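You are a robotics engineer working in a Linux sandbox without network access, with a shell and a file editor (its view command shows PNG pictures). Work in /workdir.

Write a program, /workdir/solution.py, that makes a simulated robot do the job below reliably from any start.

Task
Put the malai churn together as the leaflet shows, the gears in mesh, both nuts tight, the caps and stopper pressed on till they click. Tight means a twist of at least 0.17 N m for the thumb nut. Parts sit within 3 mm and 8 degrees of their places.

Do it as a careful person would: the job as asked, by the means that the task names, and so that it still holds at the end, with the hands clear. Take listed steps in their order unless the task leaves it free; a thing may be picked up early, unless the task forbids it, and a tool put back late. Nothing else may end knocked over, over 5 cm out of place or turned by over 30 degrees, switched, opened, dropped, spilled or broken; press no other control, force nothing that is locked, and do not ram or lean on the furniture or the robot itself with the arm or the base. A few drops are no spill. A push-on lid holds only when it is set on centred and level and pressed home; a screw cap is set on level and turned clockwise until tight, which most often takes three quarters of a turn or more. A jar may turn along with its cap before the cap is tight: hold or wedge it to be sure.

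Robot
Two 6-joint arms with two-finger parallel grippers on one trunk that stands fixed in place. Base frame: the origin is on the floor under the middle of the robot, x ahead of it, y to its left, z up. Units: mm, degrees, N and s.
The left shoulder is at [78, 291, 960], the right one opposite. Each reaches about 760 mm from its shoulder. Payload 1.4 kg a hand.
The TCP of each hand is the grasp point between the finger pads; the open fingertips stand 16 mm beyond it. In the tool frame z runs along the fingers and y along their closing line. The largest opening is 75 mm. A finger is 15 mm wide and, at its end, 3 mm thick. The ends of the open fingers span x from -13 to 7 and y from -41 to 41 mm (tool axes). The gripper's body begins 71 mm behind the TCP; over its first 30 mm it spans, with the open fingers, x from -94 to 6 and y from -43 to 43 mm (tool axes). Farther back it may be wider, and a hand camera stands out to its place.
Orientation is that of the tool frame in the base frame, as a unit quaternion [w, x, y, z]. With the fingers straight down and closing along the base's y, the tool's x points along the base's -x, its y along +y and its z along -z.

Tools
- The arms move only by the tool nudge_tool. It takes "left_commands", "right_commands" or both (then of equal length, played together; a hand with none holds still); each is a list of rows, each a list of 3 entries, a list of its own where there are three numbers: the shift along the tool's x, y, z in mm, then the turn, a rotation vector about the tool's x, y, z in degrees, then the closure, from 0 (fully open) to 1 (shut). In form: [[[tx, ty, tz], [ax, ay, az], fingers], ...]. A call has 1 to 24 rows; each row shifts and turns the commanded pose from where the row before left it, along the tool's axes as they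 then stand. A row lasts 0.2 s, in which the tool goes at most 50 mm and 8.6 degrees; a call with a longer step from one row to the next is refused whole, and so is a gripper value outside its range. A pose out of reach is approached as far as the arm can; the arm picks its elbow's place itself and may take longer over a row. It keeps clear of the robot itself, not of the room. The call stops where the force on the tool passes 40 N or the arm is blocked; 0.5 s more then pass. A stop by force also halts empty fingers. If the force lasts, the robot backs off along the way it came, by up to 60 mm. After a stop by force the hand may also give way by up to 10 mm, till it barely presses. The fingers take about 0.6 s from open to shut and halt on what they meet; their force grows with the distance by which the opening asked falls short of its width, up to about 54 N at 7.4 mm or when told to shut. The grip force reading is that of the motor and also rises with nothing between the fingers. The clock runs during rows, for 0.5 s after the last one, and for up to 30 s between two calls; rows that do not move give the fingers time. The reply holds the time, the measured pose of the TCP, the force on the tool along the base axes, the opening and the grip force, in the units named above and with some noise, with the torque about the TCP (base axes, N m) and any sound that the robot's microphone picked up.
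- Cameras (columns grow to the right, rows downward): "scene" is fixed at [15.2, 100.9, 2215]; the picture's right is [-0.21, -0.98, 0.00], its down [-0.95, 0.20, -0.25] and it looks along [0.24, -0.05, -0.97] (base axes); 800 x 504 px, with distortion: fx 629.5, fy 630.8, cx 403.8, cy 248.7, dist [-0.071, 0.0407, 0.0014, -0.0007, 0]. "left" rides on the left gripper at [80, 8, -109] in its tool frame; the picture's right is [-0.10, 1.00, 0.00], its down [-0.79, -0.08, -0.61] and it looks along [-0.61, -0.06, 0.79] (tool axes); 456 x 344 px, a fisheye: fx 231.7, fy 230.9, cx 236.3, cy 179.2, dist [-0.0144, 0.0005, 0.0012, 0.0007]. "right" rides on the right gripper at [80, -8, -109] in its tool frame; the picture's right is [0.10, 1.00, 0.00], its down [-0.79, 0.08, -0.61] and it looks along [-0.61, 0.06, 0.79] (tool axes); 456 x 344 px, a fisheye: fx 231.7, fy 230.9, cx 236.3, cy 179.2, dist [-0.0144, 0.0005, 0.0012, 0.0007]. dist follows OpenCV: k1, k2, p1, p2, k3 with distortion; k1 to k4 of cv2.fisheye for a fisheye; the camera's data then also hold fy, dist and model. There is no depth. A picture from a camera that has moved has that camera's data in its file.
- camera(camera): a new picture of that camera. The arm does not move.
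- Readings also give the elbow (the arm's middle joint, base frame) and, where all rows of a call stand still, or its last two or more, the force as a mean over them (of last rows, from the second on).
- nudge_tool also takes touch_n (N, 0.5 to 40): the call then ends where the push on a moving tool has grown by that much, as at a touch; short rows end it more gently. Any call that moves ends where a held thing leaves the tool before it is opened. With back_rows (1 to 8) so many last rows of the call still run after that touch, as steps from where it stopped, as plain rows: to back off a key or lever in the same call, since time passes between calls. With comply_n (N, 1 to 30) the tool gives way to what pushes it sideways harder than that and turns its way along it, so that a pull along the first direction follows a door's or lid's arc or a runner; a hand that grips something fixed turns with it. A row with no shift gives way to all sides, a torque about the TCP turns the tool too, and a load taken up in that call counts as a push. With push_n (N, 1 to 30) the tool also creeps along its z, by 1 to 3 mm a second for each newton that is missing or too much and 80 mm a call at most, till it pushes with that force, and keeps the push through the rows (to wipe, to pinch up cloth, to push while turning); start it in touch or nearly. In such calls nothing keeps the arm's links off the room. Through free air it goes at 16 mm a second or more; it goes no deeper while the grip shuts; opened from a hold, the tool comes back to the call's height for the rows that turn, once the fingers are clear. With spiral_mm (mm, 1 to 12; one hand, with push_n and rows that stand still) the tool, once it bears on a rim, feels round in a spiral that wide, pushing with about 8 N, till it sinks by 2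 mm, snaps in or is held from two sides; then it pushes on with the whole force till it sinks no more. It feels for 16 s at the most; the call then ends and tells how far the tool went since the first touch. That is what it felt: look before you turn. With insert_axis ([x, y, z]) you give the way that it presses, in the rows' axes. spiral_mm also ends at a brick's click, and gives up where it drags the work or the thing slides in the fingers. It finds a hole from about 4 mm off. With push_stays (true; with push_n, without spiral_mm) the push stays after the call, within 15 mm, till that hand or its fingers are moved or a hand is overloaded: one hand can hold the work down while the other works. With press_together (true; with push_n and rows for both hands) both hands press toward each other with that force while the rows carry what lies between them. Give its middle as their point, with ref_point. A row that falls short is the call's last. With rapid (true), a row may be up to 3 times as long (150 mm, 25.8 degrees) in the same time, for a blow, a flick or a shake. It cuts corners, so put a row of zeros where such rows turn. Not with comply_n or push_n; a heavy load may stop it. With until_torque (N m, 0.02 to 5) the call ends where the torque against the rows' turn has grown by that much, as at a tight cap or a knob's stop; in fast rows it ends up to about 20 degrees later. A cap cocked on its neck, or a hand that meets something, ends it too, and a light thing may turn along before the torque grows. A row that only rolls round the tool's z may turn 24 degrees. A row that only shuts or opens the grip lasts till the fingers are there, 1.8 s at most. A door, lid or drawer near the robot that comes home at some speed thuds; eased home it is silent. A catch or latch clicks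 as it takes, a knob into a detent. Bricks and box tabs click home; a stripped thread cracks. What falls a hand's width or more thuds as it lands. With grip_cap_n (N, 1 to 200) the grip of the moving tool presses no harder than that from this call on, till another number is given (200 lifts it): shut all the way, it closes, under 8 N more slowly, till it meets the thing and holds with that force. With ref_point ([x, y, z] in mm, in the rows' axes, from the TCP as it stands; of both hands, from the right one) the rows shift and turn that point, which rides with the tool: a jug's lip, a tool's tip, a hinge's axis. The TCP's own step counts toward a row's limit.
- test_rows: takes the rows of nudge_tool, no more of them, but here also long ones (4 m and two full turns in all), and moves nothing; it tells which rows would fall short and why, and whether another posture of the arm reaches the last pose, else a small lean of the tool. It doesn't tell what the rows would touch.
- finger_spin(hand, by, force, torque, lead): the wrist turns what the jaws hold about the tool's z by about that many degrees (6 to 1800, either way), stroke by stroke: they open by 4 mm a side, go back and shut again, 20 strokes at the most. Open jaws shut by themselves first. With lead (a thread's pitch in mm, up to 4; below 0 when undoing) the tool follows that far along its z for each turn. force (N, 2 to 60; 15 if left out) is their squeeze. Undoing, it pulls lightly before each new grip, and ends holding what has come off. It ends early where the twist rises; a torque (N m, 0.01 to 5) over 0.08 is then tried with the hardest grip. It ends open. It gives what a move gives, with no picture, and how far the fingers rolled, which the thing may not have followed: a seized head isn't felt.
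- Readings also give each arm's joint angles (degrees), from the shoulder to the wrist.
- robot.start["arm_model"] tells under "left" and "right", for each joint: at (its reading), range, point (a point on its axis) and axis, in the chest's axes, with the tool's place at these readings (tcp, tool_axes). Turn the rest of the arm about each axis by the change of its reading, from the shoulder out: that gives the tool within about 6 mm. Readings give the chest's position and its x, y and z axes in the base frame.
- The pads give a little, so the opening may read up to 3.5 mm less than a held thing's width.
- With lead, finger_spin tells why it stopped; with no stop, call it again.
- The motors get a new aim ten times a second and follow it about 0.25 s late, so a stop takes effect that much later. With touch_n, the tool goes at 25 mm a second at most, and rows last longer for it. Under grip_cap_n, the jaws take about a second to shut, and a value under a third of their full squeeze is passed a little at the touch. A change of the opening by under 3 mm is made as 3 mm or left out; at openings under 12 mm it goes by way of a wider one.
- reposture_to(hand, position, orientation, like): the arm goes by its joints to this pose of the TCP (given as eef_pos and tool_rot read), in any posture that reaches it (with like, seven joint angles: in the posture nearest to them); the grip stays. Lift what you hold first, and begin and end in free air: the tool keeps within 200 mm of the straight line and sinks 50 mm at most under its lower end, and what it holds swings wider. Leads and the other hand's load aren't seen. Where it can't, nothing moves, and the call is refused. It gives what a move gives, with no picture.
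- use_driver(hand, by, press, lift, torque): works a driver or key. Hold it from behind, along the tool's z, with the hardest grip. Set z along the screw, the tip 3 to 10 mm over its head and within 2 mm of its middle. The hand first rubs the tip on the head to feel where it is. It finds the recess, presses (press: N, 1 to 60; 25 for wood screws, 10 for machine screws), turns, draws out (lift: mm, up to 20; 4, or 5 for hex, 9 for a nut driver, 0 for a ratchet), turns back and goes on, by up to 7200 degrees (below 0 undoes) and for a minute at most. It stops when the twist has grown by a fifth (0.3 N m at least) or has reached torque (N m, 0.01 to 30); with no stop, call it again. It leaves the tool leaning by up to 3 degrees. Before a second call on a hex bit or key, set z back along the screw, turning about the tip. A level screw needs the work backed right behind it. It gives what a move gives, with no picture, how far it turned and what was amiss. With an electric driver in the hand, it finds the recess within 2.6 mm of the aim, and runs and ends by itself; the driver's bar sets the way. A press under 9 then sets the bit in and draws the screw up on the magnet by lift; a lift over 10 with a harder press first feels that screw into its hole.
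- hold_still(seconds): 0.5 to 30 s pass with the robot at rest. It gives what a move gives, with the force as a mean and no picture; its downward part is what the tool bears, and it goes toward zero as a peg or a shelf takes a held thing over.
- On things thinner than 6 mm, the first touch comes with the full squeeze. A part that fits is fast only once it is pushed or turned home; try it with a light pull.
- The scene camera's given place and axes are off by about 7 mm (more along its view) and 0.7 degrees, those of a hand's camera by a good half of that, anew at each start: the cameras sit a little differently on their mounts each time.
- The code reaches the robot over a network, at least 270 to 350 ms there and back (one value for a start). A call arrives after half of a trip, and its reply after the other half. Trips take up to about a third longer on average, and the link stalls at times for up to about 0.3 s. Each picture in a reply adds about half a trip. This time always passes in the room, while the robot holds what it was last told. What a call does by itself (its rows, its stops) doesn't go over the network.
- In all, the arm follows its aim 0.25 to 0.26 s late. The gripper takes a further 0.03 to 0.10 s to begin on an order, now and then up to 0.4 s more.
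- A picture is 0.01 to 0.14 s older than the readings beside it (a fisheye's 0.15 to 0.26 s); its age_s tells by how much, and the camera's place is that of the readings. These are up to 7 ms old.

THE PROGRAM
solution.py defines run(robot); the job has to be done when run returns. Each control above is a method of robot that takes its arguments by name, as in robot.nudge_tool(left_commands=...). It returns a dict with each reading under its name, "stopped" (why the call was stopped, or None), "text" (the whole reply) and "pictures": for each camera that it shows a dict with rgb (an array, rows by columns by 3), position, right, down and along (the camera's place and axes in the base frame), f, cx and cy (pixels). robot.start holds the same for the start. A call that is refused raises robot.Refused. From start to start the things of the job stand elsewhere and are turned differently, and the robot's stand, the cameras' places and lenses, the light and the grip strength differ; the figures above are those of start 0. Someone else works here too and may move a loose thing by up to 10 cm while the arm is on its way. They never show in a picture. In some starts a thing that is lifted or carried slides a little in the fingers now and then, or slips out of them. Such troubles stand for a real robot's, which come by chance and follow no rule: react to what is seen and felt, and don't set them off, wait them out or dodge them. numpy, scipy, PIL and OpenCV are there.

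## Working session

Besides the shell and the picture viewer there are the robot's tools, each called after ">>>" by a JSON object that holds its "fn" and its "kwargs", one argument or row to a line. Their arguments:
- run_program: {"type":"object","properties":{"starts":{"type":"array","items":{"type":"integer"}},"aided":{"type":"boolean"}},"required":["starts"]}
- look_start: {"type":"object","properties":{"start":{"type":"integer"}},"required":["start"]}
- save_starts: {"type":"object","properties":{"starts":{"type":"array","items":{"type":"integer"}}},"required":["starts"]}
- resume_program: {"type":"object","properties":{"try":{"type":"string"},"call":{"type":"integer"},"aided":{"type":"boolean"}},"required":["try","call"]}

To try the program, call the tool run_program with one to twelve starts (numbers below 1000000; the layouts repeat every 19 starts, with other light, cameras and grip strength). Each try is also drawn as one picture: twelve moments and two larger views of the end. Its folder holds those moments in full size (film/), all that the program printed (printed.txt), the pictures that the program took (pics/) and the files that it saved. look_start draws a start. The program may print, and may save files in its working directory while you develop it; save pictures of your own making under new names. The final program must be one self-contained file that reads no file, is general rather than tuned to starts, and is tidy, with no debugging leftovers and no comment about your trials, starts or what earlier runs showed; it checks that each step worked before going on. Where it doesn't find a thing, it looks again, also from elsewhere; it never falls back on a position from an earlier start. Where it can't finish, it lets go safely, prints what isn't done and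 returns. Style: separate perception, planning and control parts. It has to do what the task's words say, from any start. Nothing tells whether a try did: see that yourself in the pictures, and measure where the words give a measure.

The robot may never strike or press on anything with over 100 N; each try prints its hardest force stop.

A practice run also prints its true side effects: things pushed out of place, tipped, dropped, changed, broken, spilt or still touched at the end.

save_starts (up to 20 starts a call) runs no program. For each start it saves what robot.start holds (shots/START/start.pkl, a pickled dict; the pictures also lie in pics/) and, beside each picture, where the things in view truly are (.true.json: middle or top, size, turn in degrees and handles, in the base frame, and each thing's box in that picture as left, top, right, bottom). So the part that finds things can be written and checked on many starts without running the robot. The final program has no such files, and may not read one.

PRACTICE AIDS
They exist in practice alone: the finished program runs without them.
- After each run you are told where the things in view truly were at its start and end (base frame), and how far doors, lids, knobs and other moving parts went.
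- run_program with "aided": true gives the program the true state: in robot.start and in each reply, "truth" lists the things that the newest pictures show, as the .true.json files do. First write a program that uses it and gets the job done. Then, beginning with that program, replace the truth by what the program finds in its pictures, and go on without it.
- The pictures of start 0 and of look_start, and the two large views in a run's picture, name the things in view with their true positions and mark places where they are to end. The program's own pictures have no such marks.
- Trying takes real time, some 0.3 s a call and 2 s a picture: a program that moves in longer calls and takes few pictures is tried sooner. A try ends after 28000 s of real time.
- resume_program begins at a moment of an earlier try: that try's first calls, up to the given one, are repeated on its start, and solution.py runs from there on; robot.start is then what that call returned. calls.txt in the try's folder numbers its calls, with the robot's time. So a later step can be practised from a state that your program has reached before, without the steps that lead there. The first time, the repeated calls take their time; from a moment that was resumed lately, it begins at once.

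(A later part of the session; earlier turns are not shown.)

```bash
cd /workdir; ls; ls src dev; wc -l src/*; cat /tmp/e1.py; cat dev/ed.py; cat build.sh
```

```text
__pycache__
build.sh
dev
pics
runs
shots
solution.py
src
start0
tmp
dev:
a2.py
a4.py
a5.py
a6.py
ba0.py
ba1.py
base0.py
c1.py
ck.py
common.py
ctl0.py
ed.py
edge.py
fin.py
h1.py
h2.py
h3.py
h4.py
harness.py
kin.py
m1.py
m2.py
mkw.py
none.py
off.py
p1.py
p2.py
p3.py
p4.py
p5.py
p6.py
p7.py
p8.py
p9.py
r1.py
r2.py
r3.py
s1.py
s2.py
s3.py
s4.py
seg.sh
shapes.py
sum.py
t1.py
t2.py
t3.py
t4.py
t5.py
t6.py
tm.py
u1.py
u2.py
u3.py
u4.py
u5.py
u6.py
util.py
v1.py
v2.py
w1.py

src:
a_geometry.py
b_things.py
c_robot.py
d_perception.py
e_survey.py
f_planning.py
g_control.py
h_job.py
   284 src/a_geometry.py
   197 src/b_things.py
   142 src/c_robot.py
   331 src/d_perception.py
   417 src/e_survey.py
   336 src/f_planning.py
   335 src/g_control.py
   601 src/h_job.py
  2643 total
exec(open('/workdir/dev/ed.py').read())
between(S,"    def swivel(self, before, after):","    def hover(",'''    def follow_nut(self, view, before, after, turned):
        """Finds the churn again after a nut has been taken from before to after, and turned clockwise by that much."""
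        lid, shift = self["lid"], (after - before) * [1, 1, 0]
        twins = [lid.at(upright(before + shift, -angle) @ pose(-before) @ lid.T) for angle in range(0, round(turned) + 4, 2)]
        _, twin = strongest((slide(twin, [view], [], lattice(3)), twin) for twin in twins)
        move(self.parts, twin.T @ inv(lid.T))
        self.views = []

''')
sub(S,"max(28.0, top + 12 -","max(33.0, top + 12 -")
sub(S,'''        self.views = self.views[-2:] + [view]
''','''        self.views = (self.views if lid else self.views[:1] + self.views[1:][-1:])[-2:] + [view]
''')
between(S,'''            guess = pose(apply(pot.T, EZ * (SOCKET_TOP - COLLAR))''',"        return True",'''            self.see_spindle(0 if self["bush"] else 3 if lid else 7)
''')
s=open(S).read().rstrip('\n')
s+='''

    def see_spindle(self, play):
        """Fits the spindle, whose top can lean by play to any side. It is thought to stay unless the views tell otherwise."""
        pot, spindle, lever = self["pot"], self["spindle"], SPINDLE_TOP - PIVOT
        group, pivot = [spindle, *self.borne_by(spindle)], apply(pot.T, EZ * (SOCKET_TOP - COLLAR + PIVOT))
        top, before = pivot + lever * pot.T[:3, 2], apply(spindle.T, EZ * SPINDLE_TOP)
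        leaning = lambda to: pose(pivot, swing(spindle.T[:3, 2], unit(to - pivot)) @ spindle.T[:3, :3]) @ pose(-EZ * PIVOT)
        move(group, leaning(top) @ inv(spindle.T))
        shifts = np.array([shift for shift in lattice(play) if np.linalg.norm(shift) <= play])
        scores = -2.0 * ramp(level_distance(top + shifts, before), 0.7, 3.5)
        for view, body in itertools.product(self.views, group):
            edges = edges_of(body, view, [part for part in self.parts if part is not body])
            if edges is not None:
                scores = scores + edges.match(shifts, (edges.points[:, 2] - pivot[2]) / lever)
        move(group, leaning(top + shifts[np.argmax(scores)]) @ inv(spindle.T))
        self.refit(spindle, self.views, information([0.3, 0.3, 0.2, 0.35, 0.35, 1.5], None, PIVOT * EZ))
        log(' spindle', 'yaw %.1f' % heading((inv(pot.T) @ spindle.T)[:3, 0]), 'top', (apply(spindle.T, EZ * SPINDLE_TOP) - top)[:2], shifts[np.argmax(scores)][:2], truth(spindle)[-24:])  #D
'''
open(S,'w').write(s)
sub(B,"COLLAR, SPINDLE_TOP = 20.5, 120.5","PIVOT, COLLAR, SPINDLE_TOP = 10.0, 20.5, 120.5")
between(D,"    def match(self, shifts):","    def equations(",'''    def match(self, shifts, parts=1.0):
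        """For each shift of the model, how much of the edges' length comes to lie on edges of the picture.

        Each point goes its part of the shift, and counts as much."""
        view, step = self.view, len(self.uv) // 150 + 1
        parts = np.broadcast_to(parts, len(self.uv))[::step]
        ways = np.rint(np.arctan2(self.normals[::step, 1], self.normals[::step, 0]) * 8 / np.pi).astype(int) % 8
        uv = self.uv[::step, None] + 0.5 + shifts @ self.flow[::step] * parts[:, None, None]
        uv = uv.astype(int).clip(0, np.array(view.valid.shape[::-1]) - 1)
        return step * (self.shares[::step] * parts) @ ridges(view)[ways[:, None], uv[..., 1], uv[..., 0]] / 255

''')
sub(D,'''    for other in others:
        into = inv(other.T)
        P, seen_from = apply(into @ body.T, solid.points[i]), apply(into, eye)
        i = i[~other.solid.hides(P + 1.8 * unit(seen_from - P), seen_from)]
''','''    for other in others:
        into = inv(other.T)
        P, seen_from = apply(into @ body.T, solid.points[i]), apply(into, eye)
        i = i[~other.solid.hides(P + 1.8 * unit(seen_from - P), seen_from)]
    if view.held and view.held.body.solid is not solid or view.held and np.any(view.held.body_at(view.tool).T):
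        pass
''') if False else None
sub(J,'''        if score > 0.33 and all(''','''        enough = max(0.25, 0.33 - 0.035 * self.world.setbacks) if part and part.name == name else 0.33
        if score > enough and all(''')
sub(J,'''            if not self.fitter.reclaim(place):
                self.scout''','''            if not self.fitter.reclaim(place):
                self.world.setbacks += 1
                self.scout''')
sub(J,'''        churn, clicks = self.churn, self.rig.clicks
        self.handler.pick(arm, part, grip)
''','''        churn, clicks = self.churn, self.rig.clicks
        self.handler.pick(arm, part, grip)
''')
sub(J,'''            arm.look()  #D
            self.mover.rise(arm, churn.hover''','''            arm.look()  #D
            churn.views = churn.views[:1] if part.name == "lid" else []
            self.mover.rise(arm, churn.hover''')
sub(J,'''        else:
            raise Trouble(f"the {part.name} does not go into its place")
''','''        else:
            raise Misfit(f"the {part.name} does not go into its place")
''')
sub(J,'''class Handler:
''','''class Misfit(Trouble):
    """A part does not go into its place."""


class Handler:
''')
sub(J,'''    def find_churn(self, churn):
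''','''    def inspect(self, churn):
        """Fits the churn anew to pictures of it from three sides."""
        churn.views = []
        if not any([churn.see(view) for view in self.look_at(apply(churn["pot"].T, EZ * RIM), 50)]):
            self.find_churn(churn)

    def find_churn(self, churn):
''')
sub(J,"self.doubtful, self.pot_moves = None, 0","self.doubtful, self.misfit, self.pot_moves = None, False, 0")
sub(J,'''            self.scout.find_again(part, nearby)

''','''            self.scout.find_again(part, nearby)
        if self.misfit:
            self.misfit = False
            self.scout.inspect(self.churn)

''')
sub(J,'''                self.world.setbacks += 1
                if isinstance(trouble, Missing):''','''                self.world.setbacks += 1
                self.misfit |= isinstance(trouble, Misfit)
                if isinstance(trouble, Missing):''')
sub(J,'''                if level_distance(apply(arm.T, PAD), before) > 6:
                    churn.swivel(before, apply(arm.T, PAD))
''','''                churn.follow_nut(arm.look(), before, apply(arm.T, PAD), turned)
''')
sub(G,"if q is None or turned > 30 or np.mean(felt[-2:]) >= twist:","dragged = level_distance(apply(self.T, point), start[:3, 3]) > 7\n            if q is None or turned > 30 or dragged or np.mean(felt[-2:]) >= twist:")
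def sub(path, old, new, n=1):
    path='/workdir/src/'+path if '/' not in path else path
    s=open(path).read(); assert s.count(old)>=1, old[:60]; assert n!=1 or s.count(old)==1, ('many',old[:60]); open(path,'w').write(s.replace(old,new))
def between(path, first, until, new):
    path='/workdir/src/'+path
    s=open(path).read(); assert s.count(first)==1,(s.count(first),first); a=s.index(first); b=s.index(until,a+1) if until else len(s); open(path,'w').write(s[:a]+new+s[b:])
A,B,C,D,S,P,G,J='a_geometry.py b_things.py c_robot.py d_perception.py e_survey.py f_planning.py g_control.py h_job.py'.split()
#!/bin/sh
# build.sh -> final program;  build.sh dev/x.py [more] -> dev program with harness
cd /workdir
if [ -z "$1" ]; then cat src/*.py | grep -v '#D$' > solution.py; else cat src/*.py dev/ck.py "$@" dev/harness.py > solution.py; fi
python3 -m py_compile solution.py
```

```bash
cd /workdir/src; cat a_geometry.py b_things.py
```

```text
"""Puts the malai churn together with two arms, guided by the hand cameras.

Parts of this file: geometry, models (the things and the robot), perception, planning, control, the job.
Units: mm, degrees, N. Poses are 4 x 4 matrices in the base frame unless said otherwise.
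"""
import copy
import functools
import itertools
import math

import cv2
import numpy as np
from scipy.linalg import block_diag
from scipy.spatial.distance import cdist
from scipy.spatial.transform import Rotation

# ======================================================================================================
# Geometry
# ======================================================================================================

EX, EY, EZ = np.eye(3)
DOWN = np.diag([-1.0, 1.0, -1.0])


def unit(v):
    v = np.asarray(v, float)
    return v / np.maximum(np.linalg.norm(v, axis=-1, keepdims=True), 1e-12)


def wrap(angle, period=360.0):
    return (angle + period / 2) % period - period / 2


def ramp(x, low, high):
    return np.clip((x - low) / (high - low), 0, 1)


def heading(v):
    return math.degrees(math.atan2(v[1], v[0]))


def angle_between(a, b):
    return math.degrees(math.acos(np.clip(unit(a) @ unit(b), -1, 1)))


def rot(v):
    return cv2.Rodrigues(np.radians(np.asarray(v, float)))[0]


def rotvec(R):
    return np.degrees(cv2.Rodrigues(np.ascontiguousarray(R))[0].ravel())


def swing(a, b):
    """The smallest rotation that takes direction a to direction b."""
    axis = np.cross(a, b)
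    if np.linalg.norm(axis) < 1e-9:
        axis = np.cross(a, [0.6, 0.8, 0.0])
    return rot(unit(axis) * angle_between(a, b))


def pose(p=(0, 0, 0), R=None):
    T = np.eye(4)
    T[:3, 3] = p
    if R is not None:
        T[:3, :3] = R
    return T


def upright(p, yaw=0.0):
    return pose(p, rot(EZ * yaw))


def inv(T):
    return np.linalg.inv(T)


def apply(T, P):
    return np.asarray(P, float) @ T[:3, :3].T + T[:3, 3]


def shifted(T, d):
    return pose(T[:3, 3] + d, T[:3, :3])


def backed(tool, by):
    return shifted(tool, -by * tool[:3, 2])


def nudged(T, x):
    """T shifted by x[:3] and turned about its own origin by x[3:], both along the outer axes."""
    return pose(T[:3, 3] + x[:3], rot(x[3:]) @ T[:3, :3])


def difference(T, origin):
    """The x for which nudged(origin, x) is T."""
    return np.concatenate([T[:3, 3] - origin[:3, 3], rotvec(T[:3, :3] @ origin[:3, :3].T)])


def tilt(T):
    return angle_between(T[:3, 2], EZ)


def lean(tool):
    return 180 - tilt(tool)


def level_distance(a, b):
    return np.linalg.norm(np.asarray(a)[..., :2] - np.asarray(b)[..., :2], axis=-1)


def strongest(options):
    """Of tuples that begin with a score, the one with the highest score, or None."""
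    return max(options, key=lambda option: option[0], default=None)


def circle(r, x=0.0, y=0.0, n=36):
    a = np.arange(n) * 2 * np.pi / n
    return np.c_[x + r * np.cos(a), y + r * np.sin(a)]


def hexagon(flats):
    return circle(flats / math.sqrt(3), n=6)


def rectangle(x0, x1, y0, y1):
    return np.array([[x1, y1], [x0, y1], [x0, y0], [x1, y0]], float)


def toothed(teeth, profile):
    """An outline that repeats profile, a list of (share of the pitch, radius)."""
    share, r = np.array(profile).T
    a = (np.arange(teeth)[:, None] + share) * 2 * np.pi / teeth
    return np.c_[(r * np.cos(a)).ravel(), (r * np.sin(a)).ravel()]


def eared(r, reach, half, rounded=False, n=30):
    """The outline of a disc with two opposite tabs along x."""
    a = np.linspace(1, -1, n + 1) * (math.asin(half / r) - np.pi / 2) + np.pi / 2
    end = np.linspace(-np.pi / 2, np.pi / 2, 13)
    tab = np.c_[reach - half + half * np.cos(end), half * np.sin(end)] if rounded else [[reach, -half], [reach, half]]
    side = np.vstack([tab, np.c_[r * np.cos(a), r * np.sin(a)]])
    return np.vstack([side, -side])


def prism(z0, z1, outline, *holes, top=None):
    """A slice of a solid; with top, its outline tapers to that one on the way up."""
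    return z0, z1, [(outline, outline if top is None else top)] + [(h[::-1], h[::-1]) for h in holes]


class Solid:
    """A union of prisms, kept as points along its edges and as a stack of distance maps."""

    def __init__(self, *prisms, spacing=1.2, cell=0.25):
        self.prisms, self.cell = prisms, cell
        self.sample_edges(spacing)
        self.low, self.high = self.points.min(0) - 1, self.points.max(0) + 1
        self.middle = (self.low + self.high) / 2
        self.radius = np.linalg.norm(self.points - self.middle, axis=1).max()
        self.rasterise()
        self.find_exposed_edges()

    def sample_edges(self, spacing):
        rows = []
        for z0, z1, loops in self.prisms:
            for low, high in loops:
                A, B = np.c_[low, np.full(len(low), z0)], np.c_[high, np.full(len(low), z1)]
                side = unit(np.cross(np.roll(A, -1, 0) - A, B - A))
                flat = np.tile(EZ, (len(A), 1))
                for a, b, other in ((A, np.roll(A, -1, 0), -flat), (B, np.roll(B, -1, 0), flat),
                                    (A, B, np.roll(side, 1, 0))):
                    length = np.linalg.norm(b - a, axis=1)
                    count = np.maximum(1, np.round(length / spacing + 0.013)).astype(int)
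                    i = np.repeat(np.arange(len(a)), count)
                    t = (np.arange(len(i)) - (np.cumsum(count) - count)[i] + 0.5) / count[i]
                    rows.append(np.c_[a[i] + (b - a)[i] * t[:, None], unit(b - a)[i], side[i], other[i],
                                      (length / count)[i]])
        rows = np.vstack(rows)
        self.points, self.tangents, self.n1, self.n2 = (rows[:, i:i + 3].copy() for i in (0, 3, 6, 9))
        self.lengths = rows[:, 12]

    def rasterise(self):
        self.levels = np.unique([z for p in self.prisms for z in p[:2]])
        self.corner = self.low[:2] - 2 * self.cell
        size = np.ceil((self.high - self.low)[:2] / self.cell).astype(int) + 5
        self.volume = np.zeros((len(self.levels) + 1, size[1], size[0]), bool)
        for z0, z1, loops in self.prisms:
            outlines = [np.round((top - self.corner) / self.cell * 16).astype(np.int32) for _, top in loops]
            mask = cv2.fillPoly(np.zeros(size[::-1], np.uint8), outlines, 1, shift=4)
            self.volume[np.searchsorted(self.levels, z0) + 1:np.searchsorted(self.levels, z1) + 1] |= mask > 0
        reach = lambda mask: cv2.distanceTransform(mask.astype(np.uint8), cv2.DIST_L2, 5)
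        self.maps = np.array([reach(~mask) - reach(mask) for mask in self.volume[1:-1]]) * self.cell

    def find_exposed_edges(self):
        cosines = (self.n1 * self.n2).sum(1)
        self.sharp = cosines < 0.85
        probe = lambda way: self.contains(self.points + 2 * self.cell * way)
        over_face = lambda own, other: own + unit(own * cosines[:, None] - other)
        corner, beside, below = map(probe, (self.n1 + self.n2, over_face(self.n1, self.n2), over_face(self.n2, self.n1)))
        level = np.abs(self.tangents[:, 2]) < 1e-6
        standing = self.sharp & corner & ~beside & level
        self.exposed = standing | ~(corner | self.sharp & (beside | below))
        self.n2[standing] *= -1
        self.outward = unit(self.n1 + self.n2)
        self.concave = standing | self.sharp & ~level & (np.cross(self.n2, self.n1)[:, 2] < 0)

    def cells(self, P):
        at = (P[..., :2] - self.corner) / self.cell
        held = np.clip(at, 0, np.array(self.volume.shape[:0:-1]) - 1)
        return np.rint(held[..., 1]).astype(int), np.rint(held[..., 0]).astype(int), (at - held) * self.cell

    def contains(self, P):
        row, column, _ = self.cells(P)
        return self.volume[np.searchsorted(self.levels, P[..., 2]), row, column]

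    def distance(self, P):
        """Signed distance of each point from the solid."""
        row, column, beyond = self.cells(P)
        flat, beyond = self.maps[:, row, column], np.linalg.norm(beyond, axis=1)
        flat = np.where(beyond > 0, np.hypot(flat, beyond), flat)
        height = np.maximum(self.levels[:-1, None] - P[:, 2], P[:, 2] - self.levels[1:, None])
        return (np.hypot(np.maximum(flat, 0), np.maximum(height, 0)) + np.minimum(np.maximum(flat, height), 0)).min(0)

    def hides(self, P, eye):
        """Which of the points have some of the solid between them and the eye."""
        d = eye - P
        d = np.where(np.abs(d) < 1e-9, 1e-9, d)
        a, b = (self.low - P) / d, (self.high - P) / d
        near, far = np.minimum(a, b).max(1).clip(0, 1), np.maximum(a, b).min(1).clip(0, 1)
        hit = far > near
        if hit.any():
            steps = int(((far - near) * np.linalg.norm(d, axis=1))[hit].max() / 1.5) + 3
            t = near[hit, None] + (far - near)[hit, None] * np.linspace(0, 1, steps)
            hit[hit] = self.contains(P[hit, None] + t[..., None] * d[hit, None]).any(1)
        return hit

    def visible(self, eye):
        """Indices of the edge points seen from the eye, and which of them lie on an occluding edge."""
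        d = eye - self.points
        f1, f2 = (d * self.n1).sum(1) > 0, (d * self.n2).sum(1) > 0
        i = np.flatnonzero(((f1 != f2) & ~self.concave | self.sharp & f1 & f2) & self.exposed)
        i = i[~self.hides(self.points[i] + 2 * self.cell * self.outward[i], eye)]
        return i, f1[i] != f2[i]


class Body:
    """A solid at a pose; it is flat if it stands on one of its ends."""

    def __init__(self, name, solid, T, flat=True):
        self.name, self.solid, self.T, self.flat = name, solid, T, flat

    @property
    def middle(self):
        return apply(self.T, self.solid.middle)

    @property
    def bottom(self):
        return apply(self.T, self.solid.points)[:, 2].min()

    def at(self, T):
        return Body(self.name, self.solid, T, self.flat)

    def turned(self, yaw):
        return self.at(self.T @ upright(0 * EZ, yaw))

    def distance(self, P):
        return self.solid.distance(apply(inv(self.T), P))


class Held:
    """A body that a hand has taken from its origin and holds by a grip, at the pose T in the tool frame."""

    def __init__(self, body, grip, T):
        self.body, self.origin, self.grip, self.T, self.borne = body, body.T, grip, T, 0.0

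    def body_at(self, tool):
        return self.body.at(tool @ self.T)


def move(things, T):
    for thing in things:
        thing.T = T @ thing.T


# ======================================================================================================
# Models: the things
# ======================================================================================================

TIP = 16.0  # how far the fingertips stand beyond the TCP
PAD = (TIP - 4) * EZ  # the point between the fingers that pinches small parts
TABLE = 740.0
BOARD_TOP = 750.0
SLAB = Solid(prism(845, 897, rectangle(-80, 164, -428, 428)), spacing=20, cell=2)
BOARD = Solid(prism(0, 9.8, rectangle(-139.1, 139.1, -124.1, 124.1)), spacing=4, cell=1)
LEAFLET = Solid(*[prism(z, z + 45, rectangle(0.55 * z - 5, 205, -218, 218)) for z in range(0, 270, 45)], spacing=30, cell=3)

STUD, AXLE, FILLER, HANDLE = 73.2, 44.1, -36.1, 22.7  # distances from the middle of pot, lid or crank gear
SOCKET_TOP, RIM, STUD_TOP = 26.4, 85.5, 104.3
COLLAR, SPINDLE_TOP = 20.5, 120.5
LID_TOP, BOSS_TOP, AXLE_TOP = 6.0, 11.5, 37.3
PITCH, TIGHT = 1.0, 0.17  # of the nuts: mm a turn, and N m
NUT_PINCH, NUT_OPENING = 10.0 * EZ, 47.0
HOLDER = (90.5, 70.7)  # the spindle's holder, from the middle of its board


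def gear(teeth, *flank):
    """A gear's outline; flank lists (share of the pitch, radius) from a tooth's tip to its root."""
    return toothed(teeth, [(-share, r) for share, r in flank[::-1]] + list(flank))


def pin(z0, z1, z2, r, tip, x=0.0, y=0.0):
    return prism(z0, z1, circle(r, x, y, 24)), prism(z1, z2, circle(r, x, y, 24), top=circle(tip, x, y, 24))


def cap(r, tip):
    return Solid(prism(0, 11.6, circle(r), circle(5.2)), prism(11.6, 15.1, circle(r), top=circle(tip)))


SOLIDS = {
    "pot": Solid(prism(0, 2.8, circle(56.3, n=72)), prism(2.8, 84, circle(56.3, n=72), circle(54.5, n=72)),
                 prism(84, RIM, eared(58.2, 84.1, 11.3), circle(54.7, n=72)),
                 prism(RIM, STUD_TOP, circle(2.5, STUD, n=16)), prism(RIM, STUD_TOP, circle(2.5, -STUD, n=16)),
                 prism(2.8, SOCKET_TOP, circle(10.8), circle(4.8, n=24)), spacing=2.0, cell=0.4),
    "holder": Solid(prism(0, 18.3, circle(12), circle(4.8, n=24))),
    "spindle": Solid(prism(0, COLLAR, circle(4, n=24)), prism(COLLAR, 24.7, circle(8.9)), prism(24.7, 117.7, hexagon(8.1)),
                     prism(117.7, SPINDLE_TOP, hexagon(8.1), top=hexagon(5.1))),
    "paddle": Solid(prism(0, 18.3, circle(10.9), hexagon(8.75)[::-1, ::-1]), prism(0, 18.3, rectangle(8, 45, -1.75, 1.75)),
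                    prism(0, 18.3, rectangle(-45, -8, -1.75, 1.75))),
    "spacer": Solid(prism(0, 8, circle(9.85), circle(5.55))),
    "lid": Solid(prism(0, LID_TOP, eared(59.3, 86.4, 13.1, True), circle(3.7, STUD, n=16), circle(3.7, -STUD, n=16),
                       circle(8.4), circle(10.4, 0, FILLER)), prism(LID_TOP, BOSS_TOP, circle(9.1, 0, AXLE)),
                 *pin(BOSS_TOP, 35.3, AXLE_TOP, 4.9, 3.8, y=AXLE), spacing=2.0, cell=0.4),
    "ring": Solid(prism(0, 4, circle(11.35), circle(5.55))),
    "bush": Solid(prism(0, 6.2, circle(8), circle(5.55)), prism(6.2, 13.9, circle(11.8), circle(5.55))),
    "stopper": Solid(prism(0, 6, circle(10)), prism(6, 15.8, circle(13))),
    "nut": Solid(prism(0, 4.3, circle(7.5), circle(4)), prism(4.3, 15.1, circle(12.55), circle(4))),
    "crank": Solid(prism(0, 9.1, gear(26, (0.03, 33.7), (0.16, 31.85), (0.3, 28.25)), circle(5.65)),
                   prism(9.1, 12.7, circle(8.8), circle(5.65)), *pin(9.1, 38, 42.1, 7.4, 5.1, y=HANDLE)),
    "gear": Solid(prism(0, 10.1, gear(10, (0.04, 14.25), (0.13, 13.07), (0.33, 9.4)), hexagon(8.7)),
                  prism(10.1, 18.1, circle(9.2), hexagon(8.7))),
    "spindle cap": cap(7.95, 5.2),
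    "axle cap": cap(9.1, 6.3),
}


class Kind:
    """How a loose part looks and may lie.

    patch: the radius of its coloured patch; height: that of its middle; yaws: turns to try when it stands;
    twins: turns that leave its outline alike; sides: tilts at which it lies on level ground; leans: tilts at which it
    may rest on a board's edge; rights: the tilt from which it surely falls back onto its foot; holes: the height and
    radius of each mouth that looks dark."""

    def __init__(self, colour, patch, height, yaws=(0,), twins=(), sides=(90,), leans=(15, 28, 40, 54, 68), rights=20,
                 holes=(), two_faced=False, bladed=False):
        self.colour, self.patch, self.centre, self.yaws, self.twins = colour, patch, EZ * height, yaws, twins
        self.sides = [rot(EY * a) @ rot(EX * 90 * bladed) for a in sides]
        self.leans, self.rights, self.holes, self.two_faced, self.bladed = leans, rights, holes, two_faced, bladed


KINDS = {
    "lid": Kind("teal", 55, 4, range(0, 180, 10), (0, 180), (), (8,), 10),
    "crank": Kind("red", 30, 5, (0, 7), [k * 360 / 26 for k in range(26)], (), (9, 16)),
    "paddle": Kind("blue", 13, 9.15, range(0, 180, 10), (), (11.7, 0, -11.7), (12, 30), 35, two_faced=True, bladed=True),
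    "spacer": Kind("red", 10, 4, rights=35, two_faced=True),
    "gear": Kind("yellow", 12, 8, (0, 18), range(0, 180, 36), (90, 122), rights=30),
    "bush": Kind("yellow", 12, 9, sides=(90, 58.5)),
    "nut": Kind("black", 11, 9.7, sides=(90, 40.4), holes=[(0, 4), (15.1, 4)]),
    "axle cap": Kind("black", 11, 7.5, holes=[(0, 5.2)]),
    "spindle cap": Kind("orange", 8, 7.5, holes=[(0, 5.2)]),
    "stopper": Kind("grey", 12, 10, sides=(90, 63.4)),
    "ring": Kind("white", 11, 2, rights=35, two_faced=True),
}
LOOKALIKES = [("gear", "bush"), ("nut", "axle cap"), ("stopper", "ring")]
WEIGHTS = {"pot": 11.0, "spindle": 0.5, "lid": 0.8, "crank": 0.4}  # N; the other parts weigh next to nothing
ANY_YAW = range(0, 360, 15)
SLANTS = (0, 13, -13, 26, -26)


class Grip:
    """A way to hold a part: the tool's pose T in the part's frame, the pinched point and the part's width there.

    The tool may end up higher by slack."""

    def __init__(self, T, pinch, width, slack=1.0, cost=0.0):
        self.T, self.pinch, self.width, self.slack, self.cost = T, np.array(pinch, float), width, slack, cost


def from_above(width, tips, slack=2.0, at=(0, 0), yaws=ANY_YAW):
    """Grips round the upright line through at, plumb or slanting, with the fingertips at the height tips."""
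    grips, pinch = [], np.array([*at, tips + 4])
    for slant, yaw in itertools.product(SLANTS, yaws):
        R, offset = rot(EZ * yaw) @ rot(-EY * slant) @ DOWN, slant / 10
        reach = (4 - (5.6 - abs(offset)) * abs(R[2, 0])) / -R[2, 2]
        grips.append(Grip(pose(pinch - R @ [offset, 0, TIP - reach], R), pinch, width, slack, abs(slant) / 5))
    return grips


def from_any_side(width, pinch, closings=None, reaches=(9, 6, 3), offsets=(0, 3, -3, -6)):
    """Grips that pinch a point along one of the closing lines, with the fingertips past it by one of the reaches."""
    for closing in np.c_[circle(1, n=24), np.zeros(24)] if closings is None else closings:
        for angle in range(0, 360, 10):
            z = rot(closing * angle) @ (EX if closing[2] else -EZ)
            R = np.array([np.cross(closing, z), closing, z]).T
            for reach, offset in itertools.product(reaches, offsets):
                if offset >= -3 - 0.9 * reach:
                    cost = (9 - reach + abs(offset)) / 3 + 8 * abs(closing[1] * closing[2])
                    yield Grip(pose(pinch + R @ [-offset, 0, reach - TIP], R), pinch, width, cost=cost)


def turned_about_z(axis, yaws):
    return [rot(EZ * yaw) @ axis for yaw in yaws]


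ACROSS_PADDLE = (0, 180, 15, -15, 165, 195, 30, -30, 150, 210)
ACROSS_BLADE = [rot(EX * skew) @ EZ for skew in (0, 180, 18, -18, 162, 198)]
UPRIGHT_GRIPS = {
    "spindle": from_above(8.1, 88.0, 4, yaws=range(0, 360, 60)),
    "paddle": from_above(21.8, 7.0, 3, yaws=ACROSS_PADDLE),
    "spacer": from_above(19.7, 1.0),
    "lid": from_above(9.8, 15.0, at=(0, AXLE)),
    "ring": from_above(22.7, 0.0, 0.5),
    "bush": from_above(23.6, 8.0, 1.7),
    "stopper": from_above(26.0, 8.5),
    "nut": from_above(25.1, 5.0, 2.5),
    "crank": from_above(14.8, 18.0, 3, (0, HANDLE)),
    "gear": from_above(18.4, 11.5, 1.5),
    "spindle cap": from_above(15.9, 3.5),
    "axle cap": from_above(18.2, 3.5),
}
PINCHES = {
    "pot": [(4.5, (55.4 * c, 55.4 * s, 76), turned_about_z(np.array([c, s, 0]), (0, 180)), (9,), (0,))
            for c, s in circle(1, n=12) if abs(s) > 0.6],
    "spindle": [(8.1, (0, 0, 100), turned_about_z(EY, range(0, 360, 60)))],
    "paddle": [(21.8, (0, 0, 12), turned_about_z(EY, ACROSS_PADDLE)), (18.3, (25, 0, 9.15), ACROSS_BLADE, (7, 4), (0,)),
               (18.3, (-25, 0, 9.15), ACROSS_BLADE, (7, 4), (0,))],
    "spacer": [(19.7, (0, 0, 4))],
    "lid": [(9.8, (0, AXLE, 24))],
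    "ring": [(22.7, (0, 0, 2), None, (6, 3, 1.5))],
    "bush": [(23.6, (0, 0, 10))],
    "stopper": [(26.0, (0, 0, 11))],
    "nut": [(25.1, (0, 0, 9.7))],
    "crank": [(14.8, (0, HANDLE, 27))],
    "gear": [(28.0, (0, 0, 5.5))],
    "spindle cap": [(15.9, (0, 0, 7))],
    "axle cap": [(18.2, (0, 0, 7))],
}


class Place:
    """Where a part goes: onto its host at xy and the height z, turned by one of the yaws.

    It gets there through mouths, each a host, the height of its top and how near to aim at it, and is let go drop
    above its seat. Then it may have to be pressed or screwed home."""

    def __init__(self, name, host, xy, z, mouths, yaws=ANY_YAW, drop=0.0, home=None):
        self.name, self.host, self.xy, self.z, self.mouths = name, host, xy, z, mouths
        self.yaws, self.drop, self.home, self.pressed = yaws, drop, home, home in ("push", "click")


MIDDLE = (0, 0)
IN_POT, ON_STUDS, ON_SPINDLE = ("pot", SOCKET_TOP, 0.5), ("pot", STUD_TOP, 0.6), ("spindle", SPINDLE_TOP, 0.8)
IN_LID, ON_AXLE = ("lid", LID_TOP, 0.45), ("lid", AXLE_TOP, 0.7)
LEAFLET_STEPS = [
    Place("spindle", "pot", MIDDLE, SOCKET_TOP - COLLAR, [IN_POT], (30, 210)),
    Place("paddle", "spindle", MIDDLE, 24.7, [ON_SPINDLE], (-30, 150), 12),
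    Place("spacer", "spindle", MIDDLE, 43.0, [ON_SPINDLE], drop=6),
    Place("paddle", "spindle", MIDDLE, 51.0, [ON_SPINDLE], (30, 210), 4),
    Place("lid", "pot", MIDDLE, RIM, [ON_SPINDLE, ON_STUDS], (0, 180)),
    Place("ring", "lid", (0, AXLE), BOSS_TOP, [ON_AXLE], drop=4),
    Place("bush", "lid", MIDDLE, LID_TOP - 6.2, [ON_SPINDLE, IN_LID], home="push"),
    Place("stopper", "lid", (0, FILLER), LID_TOP - 6.0, [IN_LID], home="click"),
    Place("nut", "pot", (STUD, 0), RIM + LID_TOP, [ON_STUDS], drop=6, home="screw"),
    Place("nut", "pot", (-STUD, 0), RIM + LID_TOP, [ON_STUDS], drop=6, home="screw"),
    Place("crank", "lid", (0, AXLE), BOSS_TOP + 4, [ON_AXLE], (0,)),
    Place("gear", "spindle", MIDDLE, 93.4, [ON_SPINDLE], range(0, 360, 60)),
    Place("spindle cap", "spindle", MIDDLE, 112.0, [ON_SPINDLE], home="click"),
    Place("axle cap", "lid", (0, AXLE), 28.2, [ON_AXLE], home="click"),
]
```

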